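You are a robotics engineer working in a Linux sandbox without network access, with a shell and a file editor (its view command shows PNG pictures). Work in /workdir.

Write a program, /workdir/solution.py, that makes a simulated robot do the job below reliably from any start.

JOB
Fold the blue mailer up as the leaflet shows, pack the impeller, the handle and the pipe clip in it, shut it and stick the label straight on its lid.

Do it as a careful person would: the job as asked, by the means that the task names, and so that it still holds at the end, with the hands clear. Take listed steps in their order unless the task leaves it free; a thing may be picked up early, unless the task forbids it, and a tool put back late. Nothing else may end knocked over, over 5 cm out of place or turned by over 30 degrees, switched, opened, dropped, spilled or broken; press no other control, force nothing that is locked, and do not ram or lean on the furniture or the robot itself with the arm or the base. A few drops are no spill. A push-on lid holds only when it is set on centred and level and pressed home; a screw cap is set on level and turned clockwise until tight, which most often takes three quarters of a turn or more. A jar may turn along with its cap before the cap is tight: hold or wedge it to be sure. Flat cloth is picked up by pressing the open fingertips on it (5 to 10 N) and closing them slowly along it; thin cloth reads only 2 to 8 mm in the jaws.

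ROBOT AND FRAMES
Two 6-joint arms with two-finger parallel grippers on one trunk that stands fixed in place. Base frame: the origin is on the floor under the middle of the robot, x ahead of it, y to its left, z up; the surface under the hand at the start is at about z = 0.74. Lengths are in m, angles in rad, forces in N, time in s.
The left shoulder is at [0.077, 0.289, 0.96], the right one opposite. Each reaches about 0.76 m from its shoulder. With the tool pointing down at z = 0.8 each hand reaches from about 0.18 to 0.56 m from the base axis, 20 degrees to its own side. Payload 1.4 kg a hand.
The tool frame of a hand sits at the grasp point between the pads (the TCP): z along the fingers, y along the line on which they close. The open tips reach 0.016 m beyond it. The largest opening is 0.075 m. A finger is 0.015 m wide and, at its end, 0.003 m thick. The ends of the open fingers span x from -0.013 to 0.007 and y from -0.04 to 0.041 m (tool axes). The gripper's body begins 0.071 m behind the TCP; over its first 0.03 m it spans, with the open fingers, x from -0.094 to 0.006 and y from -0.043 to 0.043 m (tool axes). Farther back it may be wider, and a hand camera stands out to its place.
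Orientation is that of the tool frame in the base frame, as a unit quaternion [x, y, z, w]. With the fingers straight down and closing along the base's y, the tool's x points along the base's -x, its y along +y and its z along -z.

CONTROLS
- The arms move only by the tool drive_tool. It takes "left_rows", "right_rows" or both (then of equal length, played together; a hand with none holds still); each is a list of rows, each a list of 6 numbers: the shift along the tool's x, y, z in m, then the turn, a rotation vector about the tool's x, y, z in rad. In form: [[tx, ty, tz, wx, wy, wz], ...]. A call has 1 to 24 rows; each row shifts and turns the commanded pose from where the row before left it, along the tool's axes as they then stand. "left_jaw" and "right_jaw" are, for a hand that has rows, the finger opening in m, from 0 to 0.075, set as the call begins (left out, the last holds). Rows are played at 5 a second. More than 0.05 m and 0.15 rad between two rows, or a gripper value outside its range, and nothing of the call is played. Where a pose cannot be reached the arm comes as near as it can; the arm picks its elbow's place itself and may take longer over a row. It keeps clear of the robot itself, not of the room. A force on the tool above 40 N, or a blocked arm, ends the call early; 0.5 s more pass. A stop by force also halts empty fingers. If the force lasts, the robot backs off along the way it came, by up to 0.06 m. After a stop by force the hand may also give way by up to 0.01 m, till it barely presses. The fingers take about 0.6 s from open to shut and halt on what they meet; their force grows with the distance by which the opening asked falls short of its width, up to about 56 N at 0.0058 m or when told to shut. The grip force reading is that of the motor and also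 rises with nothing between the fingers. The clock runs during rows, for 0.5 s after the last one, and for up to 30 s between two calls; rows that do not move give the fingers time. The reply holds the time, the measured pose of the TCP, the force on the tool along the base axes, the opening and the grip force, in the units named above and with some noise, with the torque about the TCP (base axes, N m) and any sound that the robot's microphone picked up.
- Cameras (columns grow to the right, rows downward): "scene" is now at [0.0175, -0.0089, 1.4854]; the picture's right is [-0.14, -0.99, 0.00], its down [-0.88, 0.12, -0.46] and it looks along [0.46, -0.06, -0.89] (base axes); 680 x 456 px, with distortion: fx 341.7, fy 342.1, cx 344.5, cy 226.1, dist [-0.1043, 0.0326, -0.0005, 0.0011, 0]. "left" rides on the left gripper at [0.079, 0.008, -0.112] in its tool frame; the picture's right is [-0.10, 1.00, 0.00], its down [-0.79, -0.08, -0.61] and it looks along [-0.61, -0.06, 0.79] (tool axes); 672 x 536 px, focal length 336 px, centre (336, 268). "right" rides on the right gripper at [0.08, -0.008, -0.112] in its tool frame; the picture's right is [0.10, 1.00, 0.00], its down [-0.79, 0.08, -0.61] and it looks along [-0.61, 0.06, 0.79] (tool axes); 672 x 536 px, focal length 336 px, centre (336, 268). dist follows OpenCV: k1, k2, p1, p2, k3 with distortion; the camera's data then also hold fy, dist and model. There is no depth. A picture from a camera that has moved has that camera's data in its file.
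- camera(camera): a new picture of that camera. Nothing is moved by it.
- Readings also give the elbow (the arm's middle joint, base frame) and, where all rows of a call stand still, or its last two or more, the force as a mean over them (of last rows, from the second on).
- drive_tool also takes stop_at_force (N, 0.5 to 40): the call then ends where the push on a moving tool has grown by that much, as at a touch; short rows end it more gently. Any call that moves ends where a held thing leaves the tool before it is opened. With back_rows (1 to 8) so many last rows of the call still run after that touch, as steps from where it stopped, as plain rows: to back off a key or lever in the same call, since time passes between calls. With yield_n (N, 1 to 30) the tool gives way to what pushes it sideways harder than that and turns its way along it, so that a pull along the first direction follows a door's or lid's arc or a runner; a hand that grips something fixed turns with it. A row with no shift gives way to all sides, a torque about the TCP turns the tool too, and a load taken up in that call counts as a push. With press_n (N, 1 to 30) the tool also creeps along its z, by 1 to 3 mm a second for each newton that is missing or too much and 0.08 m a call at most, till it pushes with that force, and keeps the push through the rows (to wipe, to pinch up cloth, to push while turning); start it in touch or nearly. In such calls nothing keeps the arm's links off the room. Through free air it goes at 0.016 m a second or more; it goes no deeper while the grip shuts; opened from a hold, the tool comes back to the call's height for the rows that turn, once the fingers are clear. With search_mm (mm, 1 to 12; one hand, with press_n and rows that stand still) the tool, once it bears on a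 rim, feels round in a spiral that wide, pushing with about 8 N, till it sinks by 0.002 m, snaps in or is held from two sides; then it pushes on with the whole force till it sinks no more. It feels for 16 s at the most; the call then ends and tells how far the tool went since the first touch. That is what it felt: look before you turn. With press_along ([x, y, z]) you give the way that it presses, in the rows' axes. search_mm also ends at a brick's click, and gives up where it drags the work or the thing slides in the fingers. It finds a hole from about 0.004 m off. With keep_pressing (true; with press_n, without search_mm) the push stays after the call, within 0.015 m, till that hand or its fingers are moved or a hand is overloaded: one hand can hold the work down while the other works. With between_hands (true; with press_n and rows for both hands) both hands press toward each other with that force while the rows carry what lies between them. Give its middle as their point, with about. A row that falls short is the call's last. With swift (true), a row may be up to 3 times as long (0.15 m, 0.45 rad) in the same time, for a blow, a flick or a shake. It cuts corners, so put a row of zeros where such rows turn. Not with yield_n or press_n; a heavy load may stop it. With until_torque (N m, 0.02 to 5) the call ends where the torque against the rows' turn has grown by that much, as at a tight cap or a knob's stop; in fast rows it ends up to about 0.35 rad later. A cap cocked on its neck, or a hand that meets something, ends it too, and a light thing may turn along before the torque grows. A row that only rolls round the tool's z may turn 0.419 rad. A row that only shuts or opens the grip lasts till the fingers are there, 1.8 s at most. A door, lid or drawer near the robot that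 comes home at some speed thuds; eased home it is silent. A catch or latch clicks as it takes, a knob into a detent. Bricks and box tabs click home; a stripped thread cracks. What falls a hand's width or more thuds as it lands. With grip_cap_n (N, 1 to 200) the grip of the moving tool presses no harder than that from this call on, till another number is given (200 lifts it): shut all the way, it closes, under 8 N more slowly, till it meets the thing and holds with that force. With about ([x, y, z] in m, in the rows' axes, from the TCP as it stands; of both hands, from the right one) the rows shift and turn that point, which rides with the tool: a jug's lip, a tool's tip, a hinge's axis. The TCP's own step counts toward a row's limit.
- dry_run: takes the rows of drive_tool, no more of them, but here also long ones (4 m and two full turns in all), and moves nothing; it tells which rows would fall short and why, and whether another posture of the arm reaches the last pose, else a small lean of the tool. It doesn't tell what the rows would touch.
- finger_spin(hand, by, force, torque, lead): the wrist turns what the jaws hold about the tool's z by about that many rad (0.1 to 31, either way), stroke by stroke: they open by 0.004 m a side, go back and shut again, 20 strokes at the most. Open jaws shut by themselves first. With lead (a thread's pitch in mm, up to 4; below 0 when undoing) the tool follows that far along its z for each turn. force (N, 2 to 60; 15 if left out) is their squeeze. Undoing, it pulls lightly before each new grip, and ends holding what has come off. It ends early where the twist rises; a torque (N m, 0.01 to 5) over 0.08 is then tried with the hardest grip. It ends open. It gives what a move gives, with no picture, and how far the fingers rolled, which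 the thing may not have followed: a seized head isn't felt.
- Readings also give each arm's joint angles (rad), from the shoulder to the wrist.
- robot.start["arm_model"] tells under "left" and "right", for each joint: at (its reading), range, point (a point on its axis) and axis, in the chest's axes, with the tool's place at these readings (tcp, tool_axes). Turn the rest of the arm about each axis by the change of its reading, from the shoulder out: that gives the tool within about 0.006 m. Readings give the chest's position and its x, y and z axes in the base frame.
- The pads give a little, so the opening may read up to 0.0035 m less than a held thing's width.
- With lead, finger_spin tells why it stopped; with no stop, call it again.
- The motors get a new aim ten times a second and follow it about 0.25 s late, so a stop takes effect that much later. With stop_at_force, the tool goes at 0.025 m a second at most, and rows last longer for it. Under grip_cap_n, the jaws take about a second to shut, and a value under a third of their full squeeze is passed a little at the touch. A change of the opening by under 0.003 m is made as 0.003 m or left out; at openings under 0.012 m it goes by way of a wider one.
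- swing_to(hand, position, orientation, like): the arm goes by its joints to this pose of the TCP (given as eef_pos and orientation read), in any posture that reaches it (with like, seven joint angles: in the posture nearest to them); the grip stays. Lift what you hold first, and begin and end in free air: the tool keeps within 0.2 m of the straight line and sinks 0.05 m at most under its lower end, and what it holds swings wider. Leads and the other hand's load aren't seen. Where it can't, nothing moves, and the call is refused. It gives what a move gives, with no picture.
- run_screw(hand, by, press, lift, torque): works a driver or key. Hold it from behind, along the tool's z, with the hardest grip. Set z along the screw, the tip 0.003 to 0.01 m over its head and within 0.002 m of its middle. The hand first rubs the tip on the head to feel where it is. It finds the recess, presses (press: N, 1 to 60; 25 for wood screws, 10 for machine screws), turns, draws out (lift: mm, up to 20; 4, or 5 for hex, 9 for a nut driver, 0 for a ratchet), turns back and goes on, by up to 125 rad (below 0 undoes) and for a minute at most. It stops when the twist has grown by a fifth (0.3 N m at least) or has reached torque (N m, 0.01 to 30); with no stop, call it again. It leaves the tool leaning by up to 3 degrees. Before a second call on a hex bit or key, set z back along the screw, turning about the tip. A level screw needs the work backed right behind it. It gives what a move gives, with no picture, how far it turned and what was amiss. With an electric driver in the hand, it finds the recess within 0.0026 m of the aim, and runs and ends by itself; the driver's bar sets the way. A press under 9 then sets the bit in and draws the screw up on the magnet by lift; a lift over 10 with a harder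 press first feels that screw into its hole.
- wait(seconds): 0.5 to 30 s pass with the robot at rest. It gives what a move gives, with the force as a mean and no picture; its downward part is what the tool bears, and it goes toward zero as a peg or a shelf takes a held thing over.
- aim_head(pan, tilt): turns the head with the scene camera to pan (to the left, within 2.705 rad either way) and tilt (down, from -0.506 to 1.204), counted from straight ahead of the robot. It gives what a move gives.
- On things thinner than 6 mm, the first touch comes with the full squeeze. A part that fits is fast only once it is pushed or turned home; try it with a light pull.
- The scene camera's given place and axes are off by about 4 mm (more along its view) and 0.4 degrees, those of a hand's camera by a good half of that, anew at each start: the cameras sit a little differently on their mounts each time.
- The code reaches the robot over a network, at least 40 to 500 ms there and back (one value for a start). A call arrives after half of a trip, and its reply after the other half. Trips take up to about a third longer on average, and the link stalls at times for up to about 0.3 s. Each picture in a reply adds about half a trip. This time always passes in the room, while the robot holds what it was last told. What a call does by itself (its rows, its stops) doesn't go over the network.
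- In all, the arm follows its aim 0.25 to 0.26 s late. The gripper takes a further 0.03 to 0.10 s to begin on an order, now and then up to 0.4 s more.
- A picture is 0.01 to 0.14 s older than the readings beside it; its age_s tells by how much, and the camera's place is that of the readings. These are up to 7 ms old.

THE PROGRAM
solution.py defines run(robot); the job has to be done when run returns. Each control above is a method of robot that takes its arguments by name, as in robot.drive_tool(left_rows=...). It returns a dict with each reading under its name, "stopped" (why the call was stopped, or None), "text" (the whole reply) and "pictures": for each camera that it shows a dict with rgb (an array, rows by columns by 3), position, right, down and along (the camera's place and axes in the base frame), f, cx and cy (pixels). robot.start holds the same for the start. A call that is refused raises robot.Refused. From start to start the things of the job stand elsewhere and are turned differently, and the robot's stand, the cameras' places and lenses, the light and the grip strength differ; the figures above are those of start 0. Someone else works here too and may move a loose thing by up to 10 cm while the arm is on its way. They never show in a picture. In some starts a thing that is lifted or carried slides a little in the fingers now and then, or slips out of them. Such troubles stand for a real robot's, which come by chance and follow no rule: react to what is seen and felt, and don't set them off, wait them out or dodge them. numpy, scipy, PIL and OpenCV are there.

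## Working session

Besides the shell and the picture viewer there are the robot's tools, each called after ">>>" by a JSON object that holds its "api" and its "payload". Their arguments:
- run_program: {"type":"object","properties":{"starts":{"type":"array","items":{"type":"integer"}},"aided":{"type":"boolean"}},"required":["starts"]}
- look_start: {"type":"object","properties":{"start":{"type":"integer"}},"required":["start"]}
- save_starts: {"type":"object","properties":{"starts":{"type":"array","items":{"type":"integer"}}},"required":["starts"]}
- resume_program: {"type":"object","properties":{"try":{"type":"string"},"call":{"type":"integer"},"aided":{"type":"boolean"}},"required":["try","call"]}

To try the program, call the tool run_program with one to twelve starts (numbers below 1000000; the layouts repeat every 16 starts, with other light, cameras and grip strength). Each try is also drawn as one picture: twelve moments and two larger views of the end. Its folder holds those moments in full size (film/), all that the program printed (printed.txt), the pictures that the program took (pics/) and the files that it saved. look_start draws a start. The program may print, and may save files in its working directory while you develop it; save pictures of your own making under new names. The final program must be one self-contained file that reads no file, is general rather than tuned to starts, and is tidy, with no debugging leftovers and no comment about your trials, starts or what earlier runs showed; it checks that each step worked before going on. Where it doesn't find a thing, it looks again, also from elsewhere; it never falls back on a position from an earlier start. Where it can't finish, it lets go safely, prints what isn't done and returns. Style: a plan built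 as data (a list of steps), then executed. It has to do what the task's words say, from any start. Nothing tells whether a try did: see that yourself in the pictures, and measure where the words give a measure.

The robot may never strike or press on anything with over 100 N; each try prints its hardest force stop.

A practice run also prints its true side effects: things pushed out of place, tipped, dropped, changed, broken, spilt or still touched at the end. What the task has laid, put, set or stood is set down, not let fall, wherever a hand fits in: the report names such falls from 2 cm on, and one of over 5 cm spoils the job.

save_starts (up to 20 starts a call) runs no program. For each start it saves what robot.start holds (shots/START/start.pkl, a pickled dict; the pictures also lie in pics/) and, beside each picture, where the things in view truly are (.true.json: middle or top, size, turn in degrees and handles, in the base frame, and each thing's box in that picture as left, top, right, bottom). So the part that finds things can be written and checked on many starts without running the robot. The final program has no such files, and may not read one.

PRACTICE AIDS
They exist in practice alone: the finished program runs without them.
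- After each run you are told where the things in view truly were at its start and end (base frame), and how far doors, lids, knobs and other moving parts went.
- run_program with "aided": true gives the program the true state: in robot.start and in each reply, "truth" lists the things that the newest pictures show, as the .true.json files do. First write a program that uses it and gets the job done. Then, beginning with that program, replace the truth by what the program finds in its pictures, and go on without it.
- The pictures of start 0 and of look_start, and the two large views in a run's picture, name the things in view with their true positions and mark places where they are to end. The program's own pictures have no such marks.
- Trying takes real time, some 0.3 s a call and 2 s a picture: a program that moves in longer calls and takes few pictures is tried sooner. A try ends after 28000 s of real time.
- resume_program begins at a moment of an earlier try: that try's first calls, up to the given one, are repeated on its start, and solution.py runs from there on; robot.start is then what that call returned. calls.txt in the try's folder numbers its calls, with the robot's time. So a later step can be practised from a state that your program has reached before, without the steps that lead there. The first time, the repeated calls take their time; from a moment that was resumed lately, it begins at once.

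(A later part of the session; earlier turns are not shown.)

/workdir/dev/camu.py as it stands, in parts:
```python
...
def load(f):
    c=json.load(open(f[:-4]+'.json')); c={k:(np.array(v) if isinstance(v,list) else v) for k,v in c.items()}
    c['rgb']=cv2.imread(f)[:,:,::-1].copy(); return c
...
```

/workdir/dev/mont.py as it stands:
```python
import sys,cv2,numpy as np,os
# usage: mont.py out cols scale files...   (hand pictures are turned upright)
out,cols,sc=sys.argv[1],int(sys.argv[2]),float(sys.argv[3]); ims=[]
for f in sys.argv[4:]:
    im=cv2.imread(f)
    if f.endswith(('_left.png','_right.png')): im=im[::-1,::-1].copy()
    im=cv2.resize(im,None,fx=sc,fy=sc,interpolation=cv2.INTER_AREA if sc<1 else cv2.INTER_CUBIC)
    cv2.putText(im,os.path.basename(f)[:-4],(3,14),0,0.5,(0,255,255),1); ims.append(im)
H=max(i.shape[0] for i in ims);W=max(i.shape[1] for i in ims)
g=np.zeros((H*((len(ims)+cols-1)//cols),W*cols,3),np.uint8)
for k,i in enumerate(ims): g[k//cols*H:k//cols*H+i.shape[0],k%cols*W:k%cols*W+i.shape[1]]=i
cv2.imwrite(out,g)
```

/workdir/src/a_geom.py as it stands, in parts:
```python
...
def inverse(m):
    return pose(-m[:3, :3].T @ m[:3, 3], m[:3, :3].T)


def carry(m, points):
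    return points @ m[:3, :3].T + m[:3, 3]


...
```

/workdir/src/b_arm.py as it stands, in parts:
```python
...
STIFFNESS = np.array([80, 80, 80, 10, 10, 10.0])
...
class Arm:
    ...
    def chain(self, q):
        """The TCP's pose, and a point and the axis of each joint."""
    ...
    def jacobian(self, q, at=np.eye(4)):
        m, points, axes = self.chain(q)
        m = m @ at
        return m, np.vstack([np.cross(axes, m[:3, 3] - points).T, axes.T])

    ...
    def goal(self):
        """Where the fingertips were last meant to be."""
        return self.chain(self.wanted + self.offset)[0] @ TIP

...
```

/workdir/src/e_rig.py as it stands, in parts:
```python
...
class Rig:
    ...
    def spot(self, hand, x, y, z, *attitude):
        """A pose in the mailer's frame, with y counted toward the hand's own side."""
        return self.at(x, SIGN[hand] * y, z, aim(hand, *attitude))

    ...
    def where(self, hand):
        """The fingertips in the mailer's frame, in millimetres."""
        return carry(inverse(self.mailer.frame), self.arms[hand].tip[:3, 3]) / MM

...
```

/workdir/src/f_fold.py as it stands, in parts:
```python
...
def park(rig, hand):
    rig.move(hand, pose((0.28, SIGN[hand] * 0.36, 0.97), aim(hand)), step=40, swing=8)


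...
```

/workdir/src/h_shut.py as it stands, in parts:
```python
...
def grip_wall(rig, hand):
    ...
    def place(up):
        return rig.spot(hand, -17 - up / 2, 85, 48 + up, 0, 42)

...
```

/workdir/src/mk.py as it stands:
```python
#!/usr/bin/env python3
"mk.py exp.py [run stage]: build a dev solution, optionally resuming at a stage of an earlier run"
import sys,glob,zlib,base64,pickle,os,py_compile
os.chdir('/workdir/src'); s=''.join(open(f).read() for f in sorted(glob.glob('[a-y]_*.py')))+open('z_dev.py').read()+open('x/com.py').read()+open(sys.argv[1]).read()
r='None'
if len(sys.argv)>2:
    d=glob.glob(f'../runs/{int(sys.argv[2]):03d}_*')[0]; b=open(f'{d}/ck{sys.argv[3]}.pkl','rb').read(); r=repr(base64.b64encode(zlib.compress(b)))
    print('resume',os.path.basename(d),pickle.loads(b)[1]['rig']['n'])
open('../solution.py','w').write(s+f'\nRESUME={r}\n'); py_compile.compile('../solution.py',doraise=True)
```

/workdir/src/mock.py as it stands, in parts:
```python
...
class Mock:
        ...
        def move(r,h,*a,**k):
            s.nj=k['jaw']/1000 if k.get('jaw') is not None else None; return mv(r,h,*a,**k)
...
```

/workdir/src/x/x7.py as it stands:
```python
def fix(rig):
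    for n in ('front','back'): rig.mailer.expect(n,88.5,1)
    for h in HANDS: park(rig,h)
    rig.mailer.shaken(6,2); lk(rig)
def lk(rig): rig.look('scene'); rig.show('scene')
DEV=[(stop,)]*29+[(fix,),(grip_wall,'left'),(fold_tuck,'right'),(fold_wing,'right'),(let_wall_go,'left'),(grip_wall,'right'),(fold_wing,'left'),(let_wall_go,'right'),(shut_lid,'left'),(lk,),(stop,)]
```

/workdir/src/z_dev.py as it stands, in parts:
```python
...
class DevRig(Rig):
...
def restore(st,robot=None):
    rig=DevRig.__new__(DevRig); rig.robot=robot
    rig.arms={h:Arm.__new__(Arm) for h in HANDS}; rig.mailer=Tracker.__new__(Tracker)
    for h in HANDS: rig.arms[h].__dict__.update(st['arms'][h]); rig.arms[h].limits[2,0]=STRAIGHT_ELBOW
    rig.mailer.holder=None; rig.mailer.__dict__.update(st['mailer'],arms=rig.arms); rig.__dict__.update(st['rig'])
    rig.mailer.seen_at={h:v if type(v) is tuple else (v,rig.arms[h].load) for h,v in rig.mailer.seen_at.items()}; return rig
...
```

```bash
cd /workdir/src; sed -i 's/rig.spot(hand, -17 - up \/ 2, 85, 48 + up, 0, 42)/rig.spot(hand, -25 - up \/ 4, 85, 49 + up, 0, 42)/' h_shut.py; ./mk.py x/x7.py 75 29; ALL=1 python3 mock.py 11
```

```text
resume 075_start11 362
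== 29 fix @362
== 30 grip_wall left @365 l:left outer -4@368-369(-25,85,49) l:left top 1@368-369(-25,85,49) l:left inner -3@368-369(-25,85,49)
== 31 fold_tuck right @371 r:tuck 1@374-383(54,-48,215) r:cross -20@374-383(54,-48,215) r:bent -5@377-384(27,-48,144)
== 32 fold_wing right @387 r:cross -20@390-401(67,-119,129) r:right wing -3@393-401(25,-54,130)
== 33 let_wall_go left @405
== 34 grip_wall right @407 r:right outer -3@410-411(-25,-85,49) r:right top 1@410-411(-25,-85,49) r:right inner -3@410-411(-25,-85,49)
== 35 fold_wing left @413 l:cross -20@416-426(60,119,129) l:left wing -3@424-426(25,54,130)
== 36 let_wall_go right @430
== 37 shut_lid left @432 l:bent -5@432-432(39,0,235) l:cross -20@435-441(36,0,194) l:tuck -3@437-445(24,0,149)
== 38 lk @462
== 39 stop @463
```

>>> {"api": "resume_program", "payload": {"try": "075_start11", "call": 362, "aided": true}}

```text
start 11: the program ran to its end; ended at 1052 s after 142 calls; force stops 0; side effects: wp mailer flap is still touched; picture: runs/076_start11/film.png
truly, at the start (base frame, m): blue mailer middle [0.256, 0.042, 0.741], turned -98.0 degrees; impeller middle [0.341, 0.363, 0.748], turned -130.0 degrees; blue mailer inside top [0.26, 0.042, 0.743], turned -98.0 degrees; handle middle [0.527, 0.298, 0.748], turned 97.0 degrees; pipe clip middle [0.423, 0.427, 0.748], turned 170.0 degrees; label middle [0.232, -0.3, 0.815], turned -119.0 degrees; label feeder middle [0.264, -0.319, 0.777], turned -119.0 degrees; blue mailer right lid wing middle [0.419, -0.084, 0.741], turned to 0.0 degrees (shut 90.0, open 0.0); blue mailer right inner wall middle [0.228, -0.152, 0.741], turned to 0.0 degrees (shut 90.0, open 0.0); blue mailer right back ear middle [0.329, -0.079, 0.741], turned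 to 0.0 degrees (shut 90.0, open 0.0); blue mailer right wall top middle [0.234, -0.116, 0.741], turned to 0.0 degrees (shut 90.0, open 0.0); blue mailer right outer wall middle [0.239, -0.079, 0.741], turned to -0.0 degrees (shut 90.0, open 0.0); blue mailer lid middle [0.434, 0.017, 0.741], turned to -0.0 degrees (shut 90.0, open 0.0); blue mailer tuck flap middle [0.518, 0.006, 0.741], turned to -0.0 degrees (shut 90.0, open 0.0); blue mailer back wall middle [0.346, 0.03, 0.741], turned to -0.0 degrees (shut 90.0, open 0.0); blue mailer left inner wall middle [0.283, 0.237, 0.741], turned to 0.0 degrees (shut 90.0, open 0.0)
truly, at the end (base frame, m): blue mailer middle [0.416, 0.059, 0.741], turned -91.0 degrees; impeller middle [0.341, 0.363, 0.748], turned -130.0 degrees; blue mailer inside top [0.42, 0.059, 0.743], turned -91.0 degrees; label middle [0.232, -0.3, 0.815], turned -119.0 degrees; blue mailer tuck flap middle [0.398, 0.06, 0.921], turned to 41.7 degrees (shut 90.0, open 0.0); blue mailer lid middle [0.449, 0.059, 0.859], turned to 23.6 degrees (shut 90.0, open 0.0); blue mailer left lid wing middle [0.427, 0.138, 0.849], turned to 86.6 degrees (shut 90.0, open 0.0); blue mailer right lid wing middle [0.424, -0.016, 0.849], turned to 93.3 degrees (shut 90.0, open 0.0); blue mailer left wall top middle [0.418, 0.145, 0.81], turned to 89.1 degrees (shut 90.0, open 0.0); blue mailer right wall top middle [0.415, -0.026, 0.809], turned to 92.9 degrees (shut 90.0, open 0.0); blue mailer front wall middle [0.36, 0.06, 0.775], turned to 89.5 degrees (shut 90.0, open 0.0); blue mailer back wall middle [0.472, 0.058, 0.776], turned to 91.1 degrees (shut 90.0, open 0.0); blue mailer left inner wall middle [0.418, 0.141, 0.776], turned to 90.3 degrees (shut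 90.0, open 0.0); blue mailer right inner wall middle [0.415, -0.022, 0.776], turned to 86.5 degrees (shut 90.0, open 0.0); blue mailer right front ear middle [0.383, -0.025, 0.774], turned to 89.5 degrees (shut 90.0, open 0.0); blue mailer left outer wall middle [0.418, 0.148, 0.776], turned to 89.6 degrees (shut 90.0, open 0.0)
truly, parts that move: blue mailer right lid wing turns from 90 (shut) to 0 (open) degrees: 0 at the start, 0 to 156.5 on the way, 93.3 at the end; blue mailer right inner wall turns from 90 (shut) to 0 (open) degrees: 0 at the start, 0 to 86.5 on the way, 86.5 at the end; blue mailer right back ear turns from 90 (shut) to 0 (open) degrees: 0 at the start, 0 to 0 on the way, 0 at the end; blue mailer right wall top turns from 90 (shut) to 0 (open) degrees: 0 at the start, 0 to 94.1 on the way, 92.9 at the end; blue mailer right outer wall turns from 90 (shut) to 0 (open) degrees: -0 at the start, -0 to 90.3 on the way, 89.6 at the end; blue mailer lid turns from 90 (shut) to 0 (open) degrees: -0 at the start, -4.8 to 48.6 on the way, 23.6 at the end; blue mailer tuck flap turns from 90 (shut) to 0 (open) degrees: -0 at the start, -0 to 88.4 on the way, 41.7 at the end; blue mailer back wall turns from 90 (shut) to 0 (open) degrees: -0 at the start, -0 to 91.1 on the way, 91.1 at the end
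-3) e(-0,7,1) back=89 front=90 lw=87 rfe=90 ri=86 ro=90 rt=94 rw=93 tuck=44
== 36 let_wall_go right @469 t=990.3
== 37 shut_lid left @471 t=997.7
roof 6 108 46 [ -4.3  -2.9 -15.1] #478 l:[ 36.9   5.2 188. ] F[-2  1  1] j60.1/0 box(424,63,-4) e(-5,8,1) back=89 li=90 lt=89 lw=87 rfe=90 ri=86 rt=93 rw=93 tuck=44
roof 12 120 42 [-17.   -3.7 -20. ] #480 l:[ 45.4   2.3 177.5] F[ 5 -2  6] j45.2/0 box(424,63,-4,t3) e(-5,8,1) back=89 front=89 li=90 lt=89 lw=87 ri=86 rt=93 rw=93 tuck=44
roof 24 120 45 [-20.   -3.9 -20. ] #482 l:[ 36.7   1.5 174.4] F[ 4  0 10] j45.5/1 box(424,63,-4) e(-5,8,1) back=89 front=89 li=90 lt=89 lw=87 ri=86 rt=93 rw=93 tuck=44
roof 36 120 46 [-20.   -3.7 -20. ] #484 l:[ 37.5   1.5 168.9] F[ 3 -1 10] j45.5/2 box(424,63,-4,t1) e(-5,8,1) back=90 front=89 li=90 lt=89 lw=87 ri=86 rt=93 rw=93 tuck=44
roof 48 120 47 [-20.   -4.9 -20. ] #486 l:[ 18.5   3.3 144.7] F[2 0 8] j45.5/2 box(421,63,-4) e(-2,8,1) back=91 front=90 li=90 lt=89 lw=86 lid=13 ri=86 rt=93 rw=93 tuck=44
roof 58 119 45 [-20.   -5.9 -20. ] #488 l:[ 17.8   3.2 141. ] F[ 1  1 10] j45.5/2 box(421,63,-4) e(-2,8,1) back=91 front=90 li=90 lt=89 lw=86 lid=16 ri=86 rt=93 rw=93 tuck=50
roof 67 116 42 [-20.   -6.9 -20. ] #490 l:[ 12.9   3.4 137.4] F[-1  2 11] j42.2/3 box(421,63,-4) e(-2,8,1) back=91 front=90 li=90 lt=89 lw=86 lid=22 ri=86 rt=93 rw=93 tuck=51
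down 69 [-20.   -6.7 -20. ] #492 l:[ -4.8   1.5 125.7] F[-3  3 10] j72.6/2 box(422,63,-4) e(-3,8,1) back=91 front=90 li=90 lt=89 lw=86 lid=24 ri=86 rt=93 rw=93 tuck=45
down 78 [-20.   -3.8 -20. ] #494 l:[-16.   -3.4  90.2] F[ 0 -1  7] j72.6/2 box(413,60,-2) e(6,11,-1) back=91 front=90 li=90 lt=89 lw=88 lid=37 rfe=90 rt=93 rw=93 tuck=62
down 86 [-20.   -1.2 -20. ] #496 l:[-18.8  -2.9  78.8] F[0 0 7] j72.6/2 box(413,60,-2) e(6,11,-1) back=91 front=90 lfe=90 li=90 lt=89 lw=88 lid=49 rt=93 rw=93 tuck=55
down 92 [-20.    3.3 -20. ] #498 l:[-13.9  -5.7  74.9] F[-1  1 10] j70.9/5 box(412,59,-2) e(7,12,-1) back=91 front=90 li=90 lt=89 lw=88 lid=48 rfe=90 rt=93 rw=93 tuck=62
down 95 [-20.    7.2 -20. ] #500 l:[-12.8  -4.8  74.2] F[-1 -1 10] j70.6/5 box(412,59,-2) e(7,12,-1) back=91 front=90 li=90 lt=89 lw=88 lid=48 rfe=90 rt=93 rw=93 tuck=62
  measure lid likely 86 -> 30.1+-0.8 true 23.6 #503 box(416,59,-1) e(2,12,-2) back=91 front=90 li=90 lt=89 lw=87 lid=24 ri=86 rt=93 rw=93 tuck=42
== 38 lk @503 t=1050.0
scene #504 box(416,59,-1) e(0,12,-2) back=91 front=90 li=90 lo=90 lt=89 lw=87 lid=24 rfe=90 ri=86 rt=93 rw=93 tuck=42
== 39 stop @504 t=1050.0
```

```bash
cd /workdir; head -32 runs/076_*/printed.txt | cut -c1-200; ls runs/076_*/pics | grep png | tr '\n' ' '; ls runs/076_*/ | grep look | tr '\n' ' '
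```

```text
== 29 fix @362 t=748.1
scene #365 box(420,64,-2) e(-0,3,0) front=89 lfe=90 li=89 lo=90 lt=90 lw=9
== 30 grip_wall left @365 t=754.3
wall gripped #372 l:[-1.4 84.2 66.9] F[0 1 3] j8.6/34 box(420,64,-2) e(-0,4,-0) back=89 front=89 lfe=90 li=90 lo=90 lt=90 lw=9 rt=94
  look374 left 72/101 d [2.5 2.1 1.6]
== 31 fold_tuck right @374 t=769.3
  look377 right 62/101 d [-1.3  0.2  4.6]
level #382 r:[ 36.7 -47.2 182.9] F[1 1 8] j2.3/54 box(421,64,-2) e(-0,1,1) front=89 lbe=90 lfe=90 li=90 lo=90 lt=90 lw=9 lid=-4 tuck=88
open #384 r:[ 32.  -47.2 171.4] F[3 1 7] j40.9/3 box(421,64,-2) e(-0,1,1) front=89 lbe=90 lfe=90 li=90 lo=90 lt=90 lw=9 tuck=75
  arc 93 now 77 b0 shift[-23.4  10.8 -25. ] #392 r:[ 25.4 -50.1 171.7] F[ 6 -2  4] j41.3/3 box(420,64,-2) e(1,1,1) front=89 lbe=90 lfe=90 li=90 lo=90 lt=90 lw=9 tuck=77
  measure tuck likely 40 -> None true 45.3 #398 box(420,64,-2) e(-0,2,1) back=90 front=89 lbe=90 lfe=90 li=90 lo=90 lt=90 lw=9 tuck=45
== 32 fold_wing right @398 t=823.1
  look401 right 116/156 d [-0.2  1.6 -2.1]
  arc 154 now 153 b1 shift[-1.3  2.6  2.7] #413 r:[ 32.5 -42.5 126.3] F[-6 -3  2] j0.0/37 box(421,64,-2,t1) e(-1,3,1) lbe=90 lfe=90 li=90 lo=90 lt=90 lw=9 lid=-4 ri=85 rt=94 rw=143 tuck=44
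  measure right wing likely 88 -> 83.6+-1.3 true 85.0 #418 box(421,65,-1) e(-0,2,-0) back=89 front=90 lbe=90 lfe=90 li=90 lo=90 lt=90 lw=9 rw=85 tuck=44
  arc 163 now 164 b-2 shift[-2.5  1.9 -0.7] #430 r:[ 43.4 -41.2 129.4] F[-5 -2  2] j0.0/37 box(422,65,-1) e(-1,2,-0) front=90 lbe=90 lfe=90 li=90 lo=90 lt=90 lw=9 lid=-4 rt=94 rw=156 tuck=44
  measure right wing likely 95 -> 93.5+-1.5 true 93.5 #435 box(422,65,-1) e(-1,2,-0) back=89 front=90 lbe=90 lfe=90 li=90 lo=90 lt=90 lw=9 rw=94 tuck=44
== 33 let_wall_go left @435 t=914.1
== 34 grip_wall right @437 t=921.0
  look440 right 149/191 d [ 2.5 -7.6 -0.1]
wall gripped #444 r:[-23.5 -85.9  49.5] F[ 2  3 -1] j9.2/18 box(423,69,-2) e(-2,2,0) back=89 front=90 lfe=90 li=90 lw=9 rfe=90 ri=86 ro=90 rt=94 rw=93
  look446 right 84/118 d [ 0.3 -0.2  1.9]
== 35 fold_wing left @446 t=936.6
  arc 154 now 154 b1 shift[-21.9  -5.7 -24.9] #463 l:[ 35.9  42.2 129.8] F[-4  1  2] j0.0/41 box(425,63,-3) e(-5,4,1) front=90 li=90 lt=89 lw=145 lid=-5 rfe=90 ri=86 ro=90 rt=94 rw=93 tuck=44
  measure left wing likely 89 -> 91.0+-1.1 true 86.6 #469 box(425,62,-3) e(-0,7,1) back=89 front=90 lw=87 rfe=90 ri=86 ro=90 rt=94 rw=93 tuck=44
== 36 let_wall_go right @469 t=990.3
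== 37 shut_lid left @471 t=997.7
roof 6 108 46 [ -4.3  -2.9 -15.1] #478 l:[ 36.9   5.2 188. ] F[-2  1  1] j60.1/0 box(424,63,-4) e(-5,8,1) back=89 li=90 lt=89 lw=87 rfe=90 ri=86 rt=93 rw=93 tuck=44
roof 12 120 42 [-17.   -3.7 -20. ] #480 l:[ 45.4   2.3 177.5] F[ 5 -2  6] j45.2/0 box(424,63,-4,t3) e(-5,8,1) back=89 front=89 li=90 lt=89 lw=87 ri=86 rt=93 rw=93 tuck=44
roof 24 120 45 [-20.   -3.9 -20. ] #482 l:[ 36.7   1.5 174.4] F[ 4  0 10] j45.5/1 box(424,63,-4) e(-5,8,1) back=89 front=89 li=90 lt=89 lw=87 ri=86 rt=93 rw=93 tuck=44
roof 36 120 46 [-20.   -3.7 -20. ] #484 l:[ 37.5   1.5 168.9] F[ 3 -1 10] j45.5/2 box(424,63,-4,t1) e(-5,8,1) back=90 front=89 li=90 lt=89 lw=87 ri=86 rt=93 rw=93 tuck=44
roof 48 120 47 [-20.   -4.9 -20. ] #486 l:[ 18.5   3.3 144.7] F[2 0 8] j45.5/2 box(421,63,-4) e(-2,8,1) back=91 front=90 li=90 lt=89 lw=86 lid=13 ri=86 rt=93 rw=93 tuck=44
423_scene.png 426_left.png 432_left.png 435_right.png 440_right.png 442_right.png 456_right.png 457_scene.png 460_right.png 478_right.png 482_right.png 495_right.png 501_right.png 507_right.png 510_left.png 530_left.png 531_scene.png 536_left.png 540_left.png 542_left.png 544_left.png 546_left.png 548_left.png 550_left.png 552_left.png 554_left.png 556_left.png 558_left.png 560_left.png 562_left.png 566_left.png 567_scene.png look365.pkl look368.pkl look374.pkl look377.pkl look397.pkl look398.pkl look401.pkl look418.pkl look422.pkl look435.pkl look440.pkl look446.pkl look449.pkl look468.pkl look469.pkl look474.pkl look503.pkl look504.pkl 
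```

```bash
cd /workdir; d=runs/076_start11/pics; python3 dev/mont.py /tmp/m.png 3 0.7 $d/426_left.png $d/432_left.png $d/440_right.png $d/442_right.png $d/536_left.png $d/540_left.png $d/546_left.png $d/554_left.png $d/567_scene.png
```

```text
(no output)
```

View /tmp/m.png

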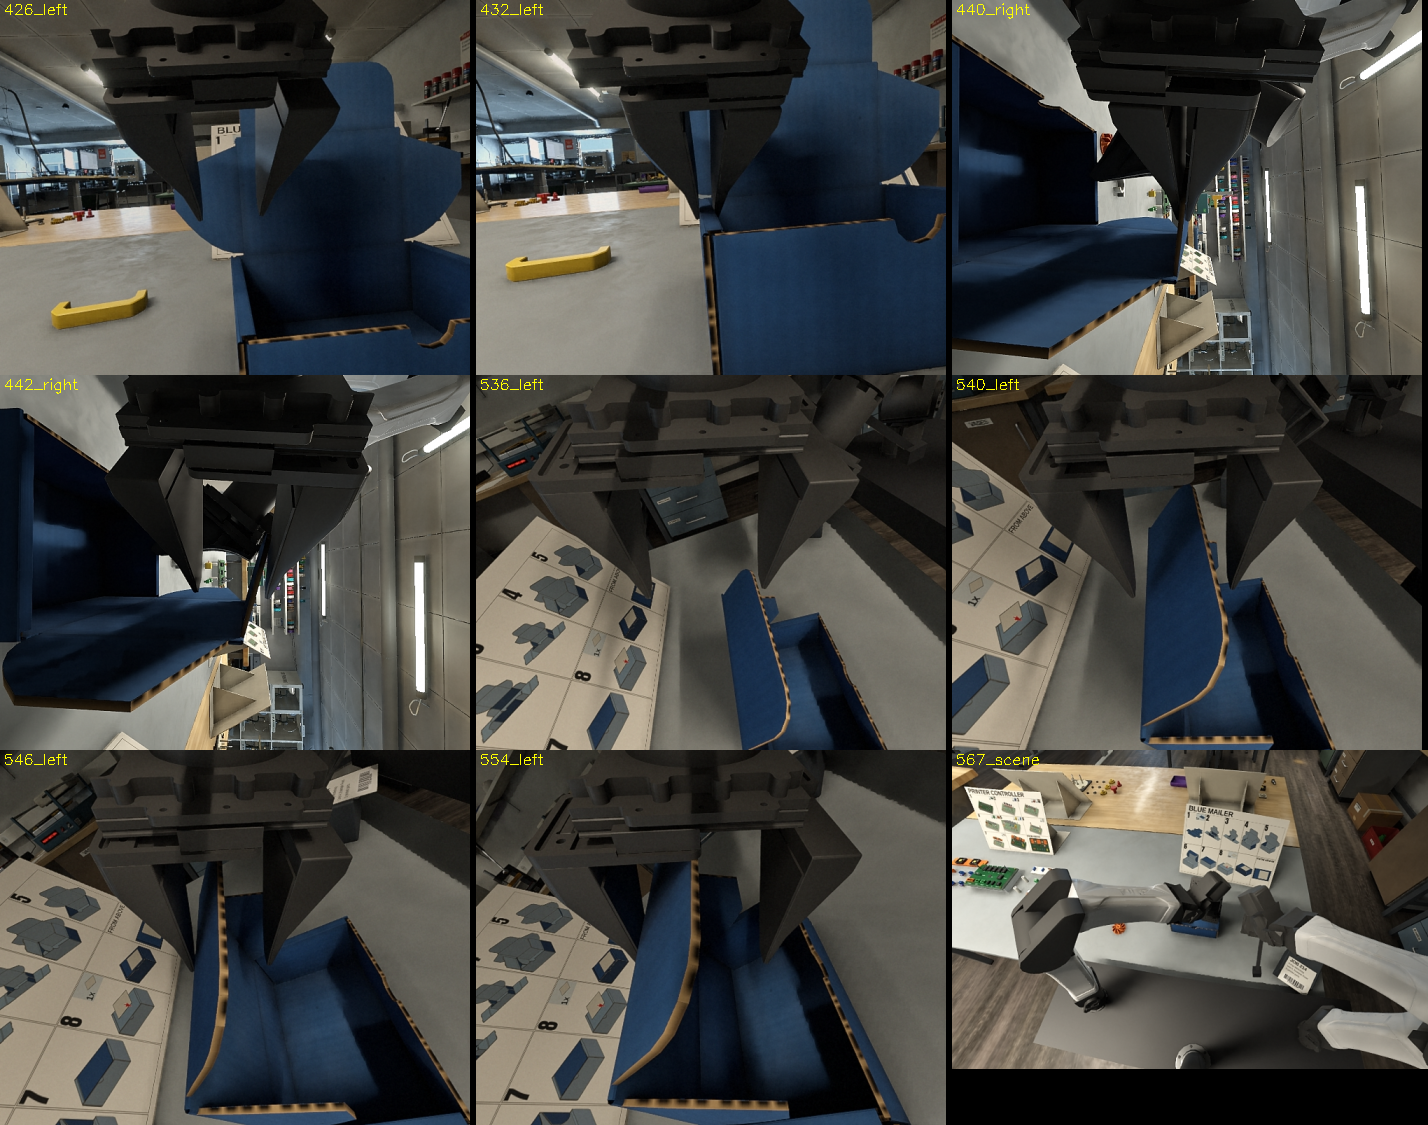

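View /workdir/runs/076_start11/film.png

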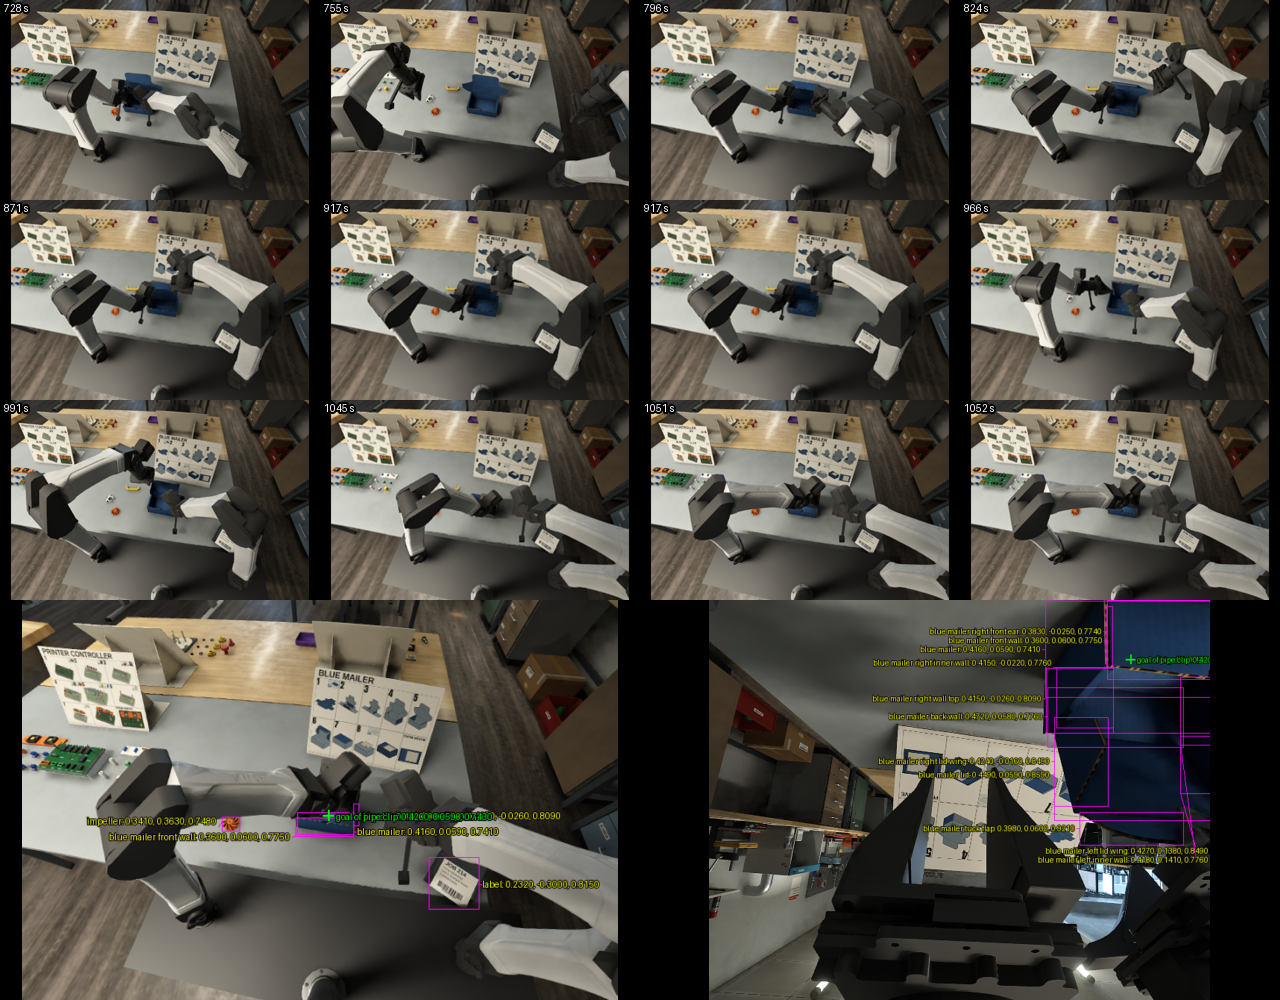

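```bash
cd /workdir; python3 - <<'E'
import pickle,numpy as np,solution as S
np.set_printoptions(precision=3,suppress=True,linewidth=160)
for f in ('look368','look374','look446'):
    c,pic,st,fr=pickle.load(open(f'runs/076_start11/{f}.pkl','rb')); r=S.restore(st); a=r.arms[c]
    print(f,c,'q',a.q,'\n  wanted',a.wanted,'\n  sent',a.sent,'\n',r.where(c), S.carry(S.inverse(r.mailer.frame),a.goal[:3,3])*1e3)
print(a.limits.T)
E
sed -n '366,376p' runs/076_start11/calls.txt | cut -c1-250
```

```text
look368 left q [ 0.524  0.04   2.45  -0.175  1.895  0.326] 
  wanted [ 0.524  0.063  2.44  -0.042  1.841  0.366] 
  sent [ 0.533  0.093  2.411 -0.028  1.822  0.392] 
 [-10.661  83.236 123.541] [-37.5    85.001  99.   ]
look374 left q [ 0.502  0.261  2.467 -0.386  1.852  0.305] 
  wanted [ 0.509  0.268  2.466 -0.285  1.823  0.347] 
  sent [ 0.527  0.324  2.498 -0.184  1.783  0.373] 
 [-2.316 84.309 65.579] [-25.  85.  49.]
look446 right q [0.868 0.525 2.007 0.08  2.091 0.723] 
  wanted [0.869 0.522 2.008 0.082 2.091 0.729] 
  sent [0.865 0.538 2.033 0.135 2.078 0.716] 
 [-24.831 -85.587  47.944] [-25. -85.  49.]
[[-2.583 -1.536  0.3   -1.536  0.035 -2.059]
 [ 3.019  2.059  3.054  1.536  3.107  2.059]]
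366 758.7 s drive_tool
367 759.9 s drive_tool
368 760.1 s camera
369 763.1 s drive_tool
370 764.4 s drive_tool
371 765.5 s drive_tool
372 767.9 s drive_tool
373 769.3 s drive_tool
374 769.5 s camera
375 775.8 s drive_tool
376 777.0 s drive_tool
```

```bash
cd /workdir; python3 - <<'E'
import pickle,glob,numpy as np,solution as S
np.set_printoptions(precision=0,suppress=True,linewidth=160)
for run in ('072','073','074','075','076'):
    L=[]
    for f in glob.glob(f'runs/{run}_*/ck*.pkl'):
        k,st=pickle.load(open(f,'rb')); L.append((st['rig']['n'],k,st))
    for n,k,st in sorted(L,key=lambda x:x[:2]):
        print(run,k,n,*[f"{h[0]} {(st['arms'][h]['sent']-st['arms'][h]['q']-st['arms'][h]['load'])*1e3}" for h in S.HANDS])
E
grep -h '!!' runs/07[2-6]_*/printed.txt | cut -c1-160
```

```text
072 7 71 l [ -4.  12.  -5.  10. -13.  -6.] r [-17.   8.  14. -50.   2.  -7.]
072 8 112 l [ -4. -24.  13.  -1.  11.  -3.] r [  3. -18. -11.  10.  -5.   1.]
072 9 129 l [  3. -13. -10.  11.   9.  15.] r [ -1. -13. -11.   6.   5.   7.]
072 10 153 l [  3.  31.  -7. -27. -18.  -1.] r [  1.  15.   4. -23.  10. -10.]
072 11 163 l [  3.  30.  -4. -28. -17.  -3.] r [ -6.   7. -13.  19. -11.  -2.]
072 12 196 l [  3.  16. -25. -36. -21.   2.] r [  0.   7.  -2. -45.  25.  -2.]
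072 13 217 l [ -3.   5. -26. -19.   4.  -8.] r [  3.   8.  -1. -32.  -6. -33.]
073 8 112 l [ -4. -24.  13.  -1.  11.  -3.] r [  3. -18. -11.  10.  -5.   1.]
073 9 139 l [  2. -12.  -1.   2.  10.  16.] r [ -4. -19. -14.   8.   6.   5.]
073 10 162 l [  1.  18. -11.   1. -14.   1.] r [  1.  13.   8. -22.   5.  -0.]
073 11 172 l [  2.  16.  -8.   2. -13.   1.] r [ -3.  10. -13.  14. -10.  11.]
073 12 183 l [  1. -25.  16.   0.  15.  -2.] r [-3.  7. -7.  7. -9. 11.]
073 13 211 l [ 6. -8. -1. -7.  8. -9.] r [-2.  5. -2. -0. -8. 11.]
073 14 230 l [  8. -15. -22.   6.   9.  19.] r [ -2.   5.  -1.  -0. -11.   4.]
073 15 242 l [  1. -35.  25.  -9.  14.   3.] r [ -2.   5.  -1.  -1. -11.   4.]
073 16 254 l [ 14. -17. -17.  15.  36.  -5.] r [ 12.  19. -14. -20.  14.  -3.]
073 17 268 l [-12.  13. -31.   7.  24.  -9.] r [ 11.  17. -11. -25.  10.  -5.]
073 18 284 l [ -1. -22. -16.  13. -12.  -2.] r [  8.  16.  -7. -27.   4.  -8.]
074 17 268 l [-12.  13. -31.   7.  24.  -9.] r [ 11.  17. -11. -25.  10.  -5.]
074 18 274 l [ -0. -19. -18.  17.   6.   8.] r [  9.  17.  -9. -27.   6.  -7.]
074 19 276 l [ -1. -40. -18.  12.  18.  20.] r [  7.  17.  -8. -26.   5.  -5.]
074 20 280 l [ -1. -37. -18.   2.  15.  18.] r [ -8. -28.  -6.   4.   9.  -8.]
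074 21 283 l [  3.   7. -10. -30.  -9.   8.] r [ -7. -28.  -3.   3.   8.  -8.]
074 22 302 l [  8.   3. -10. -18.  -1.  15.] r [ 0. 18. -8.  6. 12. -6.]
074 23 322 l [  9.   0. -10. -11.  -3.  15.] r [ -2.  32. -33.  19.   9.   8.]
074 24 334 l [ 13.  -2.  -5. -16.   9.   4.] r [  3.  23. -15.  26.  16. -12.]
074 25 349 l [ 17.   1.  -4.  -8. -39.   3.] r [-10.  19.  -8. -34.   3. -11.]
074 26 355 l [ 22.   0.  -2.  -7. -36.   1.] r [ -3. -30. -10.  17.  -7.   3.]
075 26 355 l [ 22.   0.  -2.  -7. -36.   1.] r [ -3. -30. -10.  17.  -7.   3.]
075 27 357 l [ 16.  -0.  -2.  -8. -24.   4.] r [ -0. -29.  21. -15.  -1. -10.]
075 28 360 l [ 32.   7.   2.  18. -35.  74.] r [ -0. -28.  19. -14.  -2.  -8.]
075 29 362 l [ -5.  62. -54. 128. -31.  13.] r [  1. -27.  17. -14.   1.  -8.]
075 30 369 l [  15.   26.  -11.    3. -117.   37.] r [  2. -25.  16. -14.   0.  -8.]
075 31 391 l [  13.   22.  -14.   -2. -119.   39.] r [ -3.  20. -31.  23. -11.   3.]
075 32 411 l [  12.   18.  -14.   -4. -123.   40.] r [  1. -25.   6.  14.  16.  -9.]
075 33 418 l [  12.   18.  -16.   -3. -123.   41.] r [  -4.  -53.  -33. -116.  -41.   21.]
075 34 421 l [  9.  86. -49.  90. -32.  22.] r [  -4.  -53.  -33. -116.  -42.   23.]
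075 35 442 l [-18.  88. -45.  76. -65. -10.] r [  -3.  -54.  -33. -116.  -43.   24.]
076 29 362 l [ -5.  62. -54. 128. -31.  13.] r [  1. -27.  17. -14.   1.  -8.]
076 30 365 l [ 25. 140. -83.  95.  43.  10.] r [  1.   8. -28.  15.   4. -11.]
076 31 374 l [ 26.  36.  10. 124. -55.  69.] r [  0.   7. -24.  15.   5.  -9.]
076 32 398 l [ 24.  35.   3. 136. -64.  60.] r [  2.  14. -22.  14.  -3.  14.]
076 33 435 l [ 24.  35.   3. 136. -71.  55.] r [  7. -25.   4.  -2.  18.  -5.]
076 34 437 l [ -8.  82. -68. 134. -30.   6.] r [  7. -23.   3.  -2.  18.  -5.]
076 35 446 l [ -6.  83. -65. 132. -28.   7.] r [ -3. -18.   4.  -3.  20.  -7.]
076 36 469 l [-21.  89. -36.  68. -66. -19.] r [ -1. -13.  -6.  -1.   8. -14.]
076 37 471 l [-21.  89. -37.  68. -66. -19.] r [ -1. -17.  10.  17.  -4.  -8.]
076 38 503 l [ -9.  31. -69. 132. -93.  67.] r [  2. -13.   1.  16.  -2.  -4.]
076 39 504 l [ -9.  31. -69. 132. -93.  67.] r [  2. -13.   1.  16.  -2.  -4.]
  !! 140 ['stopped in row 2 (right hand): the held thing left the tool; the commanded pose is now t
  !! 127 ['the left forearm leant on something, up to 6 N']
  !! 128 ['the left forearm leant on something, up to 7 N']
  !! 130 ['the left forearm leant on something, up to 8 N']
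  !! 131 ['the left forearm leant on something, up to 7 N']
  !! 132 ['the left forearm leant on something, up to 7 N']
  !! 133 ['the left forearm leant on something, up to 6 N']
  !! 281 ['heard: click, click']
  !! 272 ['heard: click, click']
  !! 343 ['stopped in row 2 (right hand): the held thing left the tool; the commanded pose is now t
  !! 353 ['heard: click, click']
  !! 446 ['left hand out of reach, approached as far as the arm can: row 5 (row 5: the arm would me
```

```bash
cd /workdir/src; cat > x/x8.py <<'E'
_c=DevRig.call
def call(s,control,**a):
    r=_c(s,control,**a)
    if 'left_ft_torque' in r and control!='camera':
        h='left'; arm=s.arms[h]; J=arm.jacobian(arm.q)[1]; tau=-J.T@np.r_[r[h+'_force'],r[h+'_ft_torque']]
        print(s.n,{k:v for k,v in a.items() if 'rows' not in k},'cmd-q',((arm.sent-arm.q)*1e3).round(),'tau/K',(tau/STIFFNESS*1e3).round(),[l[:150] for l in r['text'].split('\n') if not l.startswith(('left_','right_','chest','head','t:','taken'))])
    return r
DevRig.call=call
def tst(rig):
    park(rig,'left')
    rig.move('left',rig.spot('left',-40,85,120,0,42))
    a=rig.arms['left']; m=a.chain(a.sent)[0]
    print(rig.call('swing_to',hand='left',position=m[:3,3].tolist(),orientation=Rotation.from_matrix(m[:3,:3]).as_quat().tolist())['text'][:0])
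    park(rig,'left')
DEV=[(stop,)]*27+[(carry_box,'left',0.40,0.06),(let_wall_go,'left'),(tst,),(stop,)]
E
./mk.py x/x8.py 75 27
```

```text
resume 075_start11 357
```

>>> {"api": "resume_program", "payload": {"try": "075_start11", "call": 357, "aided": true}}

```text
start 11: the program ran to its end; ended at 754 s after 7 calls; force stops 0; side effects: none; picture: runs/077_start11/film.png
truly, at the start (base frame, m): blue mailer middle [0.256, 0.042, 0.741], turned -98.0 degrees; impeller middle [0.341, 0.363, 0.748], turned -130.0 degrees; blue mailer inside top [0.26, 0.042, 0.743], turned -98.0 degrees; handle middle [0.527, 0.298, 0.748], turned 97.0 degrees; pipe clip middle [0.423, 0.427, 0.748], turned 170.0 degrees; label middle [0.232, -0.3, 0.815], turned -119.0 degrees; label feeder middle [0.264, -0.319, 0.777], turned -119.0 degrees; blue mailer right lid wing middle [0.419, -0.084, 0.741], turned to 0.0 degrees (shut 90.0, open 0.0); blue mailer right inner wall middle [0.228, -0.152, 0.741], turned to 0.0 degrees (shut 90.0, open 0.0); blue mailer right back ear middle [0.329, -0.079, 0.741], turned to 0.0 degrees (shut 90.0, open 0.0); blue mailer right wall top middle [0.234, -0.116, 0.741], turned to 0.0 degrees (shut 90.0, open 0.0); blue mailer right outer wall middle [0.239, -0.079, 0.741], turned to -0.0 degrees (shut 90.0, open 0.0); blue mailer lid middle [0.434, 0.017, 0.741], turned to -0.0 degrees (shut 90.0, open 0.0); blue mailer tuck flap middle [0.518, 0.006, 0.741], turned to -0.0 degrees (shut 90.0, open 0.0); blue mailer back wall middle [0.346, 0.03, 0.741], turned to -0.0 degrees (shut 90.0, open 0.0); blue mailer left inner wall middle [0.283, 0.237, 0.741], turned to 0.0 degrees (shut 90.0, open 0.0)
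truly, at the end (base frame, m): blue mailer middle [0.42, 0.064, 0.741], turned -92.0 degrees; impeller middle [0.341, 0.363, 0.748], turned -130.0 degrees; handle middle [0.532, 0.299, 0.748], turned 96.0 degrees; pipe clip middle [0.423, 0.427, 0.748], turned 170.0 degrees; label middle [0.232, -0.3, 0.815], turned -119.0 degrees; blue mailer left wall top middle [0.423, 0.149, 0.81], turned to 90.3 degrees (shut 90.0, open 0.0); blue mailer right wall top middle [0.416, -0.021, 0.809], turned to 94.1 degrees (shut 90.0, open 0.0); blue mailer left lid wing middle [0.477, 0.164, 0.864], turned to 9.0 degrees (shut 90.0, open 0.0); blue mailer lid middle [0.477, 0.062, 0.864], turned to 0.7 degrees (shut 90.0, open 0.0); blue mailer left front ear middle [0.391, 0.15, 0.774], turned to 89.5 degrees (shut 90.0, open 0.0); blue mailer front wall middle [0.363, 0.066, 0.775], turned to 89.2 degrees (shut 90.0, open 0.0); blue mailer right lid wing middle [0.473, -0.041, 0.864], turned to 0.1 degrees (shut 90.0, open 0.0); blue mailer left outer wall middle [0.423, 0.152, 0.776], turned to 89.6 degrees (shut 90.0, open 0.0); blue mailer left inner wall middle [0.423, 0.145, 0.776], turned to 89.1 degrees (shut 90.0, open 0.0); blue mailer right inner wall middle [0.417, -0.017, 0.776], turned to 85.3 degrees (shut 90.0, open 0.0); blue mailer tuck flap middle [0.477, 0.062, 0.95], turned to 0.7 degrees (shut 90.0, open 0.0)
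truly, parts that move: blue mailer right lid wing turns from 90 (shut) to 0 (open) degrees: 0 at the start, 0 to 0.1 on the way, 0.1 at the end; blue mailer right inner wall turns from 90 (shut) to 0 (open) degrees: 0 at the start, 0 to 85.3 on the way, 85.3 at the end; blue mailer right back ear turns from 90 (shut) to 0 (open) degrees: 0 at the start, 0 to 0 on the way, 0 at the end; blue mailer right wall top turns from 90 (shut) to 0 (open) degrees: 0 at the start, 0 to 94.1 on the way, 94.1 at the end; blue mailer right outer wall turns from 90 (shut) to 0 (open) degrees: -0 at the start, -0 to 89.6 on the way, 89.6 at the end; blue mailer lid turns from 90 (shut) to 0 (open) degrees: -0 at the start, -0 to 0.9 on the way, 0.7 at the end; blue mailer tuck flap turns from 90 (shut) to 0 (open) degrees: -0 at the start, -0 to 0.7 on the way, 0.7 at the end; blue mailer back wall turns from 90 (shut) to 0 (open) degrees: -0 at the start, -0 to 89.1 on the way, 89.1 at the end
== 27 carry_box left 0.4 0.06 @357 t=735.6
358 {} cmd-q [ 29.  51. -15. 114. -34.  83.] tau/K [  5.  -2. -17. -64. -24.  19.] ["left joints allow a turn about the tool's z of: [0.349, -1.745]"]
359 {} cmd-q [ 32.  43.  29. 125. -52.  69.] tau/K [ 1. 12.  5. 21. -3. -6.] ["left joints allow a turn about the tool's z of: [0.524, -1.745]"]
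carried #360 l:[28.4 85.2 33.7] F[-1  1  3] j8.9/33 box(421,67,-1,t3) e(-13,-0,-1) front=89 lfe=90 li=89 lo=90 lt=91 lw=9 rfe=90 rt=94
== 28 let_wall_go left @360 t=741.5
361 {'left_jaw': 0.032} cmd-q [ 21.  11.  17. 101. -24.  62.] tau/K [ 0. -7. -0. -8. 14. -6.] ["left joints allow a turn about the tool's z of: [0.698, -1.745]"]
362 {} cmd-q [ -7.  61. -55. 126. -34.  11.] tau/K [ -3.  -9. -11. -33.  16.  -9.] ["left joints allow a turn about the tool's z of: [2.094, -2.094]"]
== 29 tst @362 t=748.2
363 {} cmd-q [ 23. 140. -84.  96.  43.   7.] tau/K [ -2.  -2. -13. -66.  21.  -9.] ["left joints allow a turn about the tool's z of: [1.92, -2.443]"]
  !! 364 ['left hand out of reach, approached as far as the arm can: row 11 (row 11: the arm would 
364 {} cmd-q [ 25.  78. -23.  65. -27.  75.] tau/K [  2.  12.  13.  37. -11.   7.] ['left hand out of reach, approached as far as the arm can: row 11 (row 11: the arm would meet the other arm; short by 0.007 m and 0.017 rad)', "left joints allow a turn about the tool's z of: [0.0, -1.745]"]
EXC Trouble('the move was cut short: out of reach') [('tst', 1419), ('move', 734), ('play', 714)]
```

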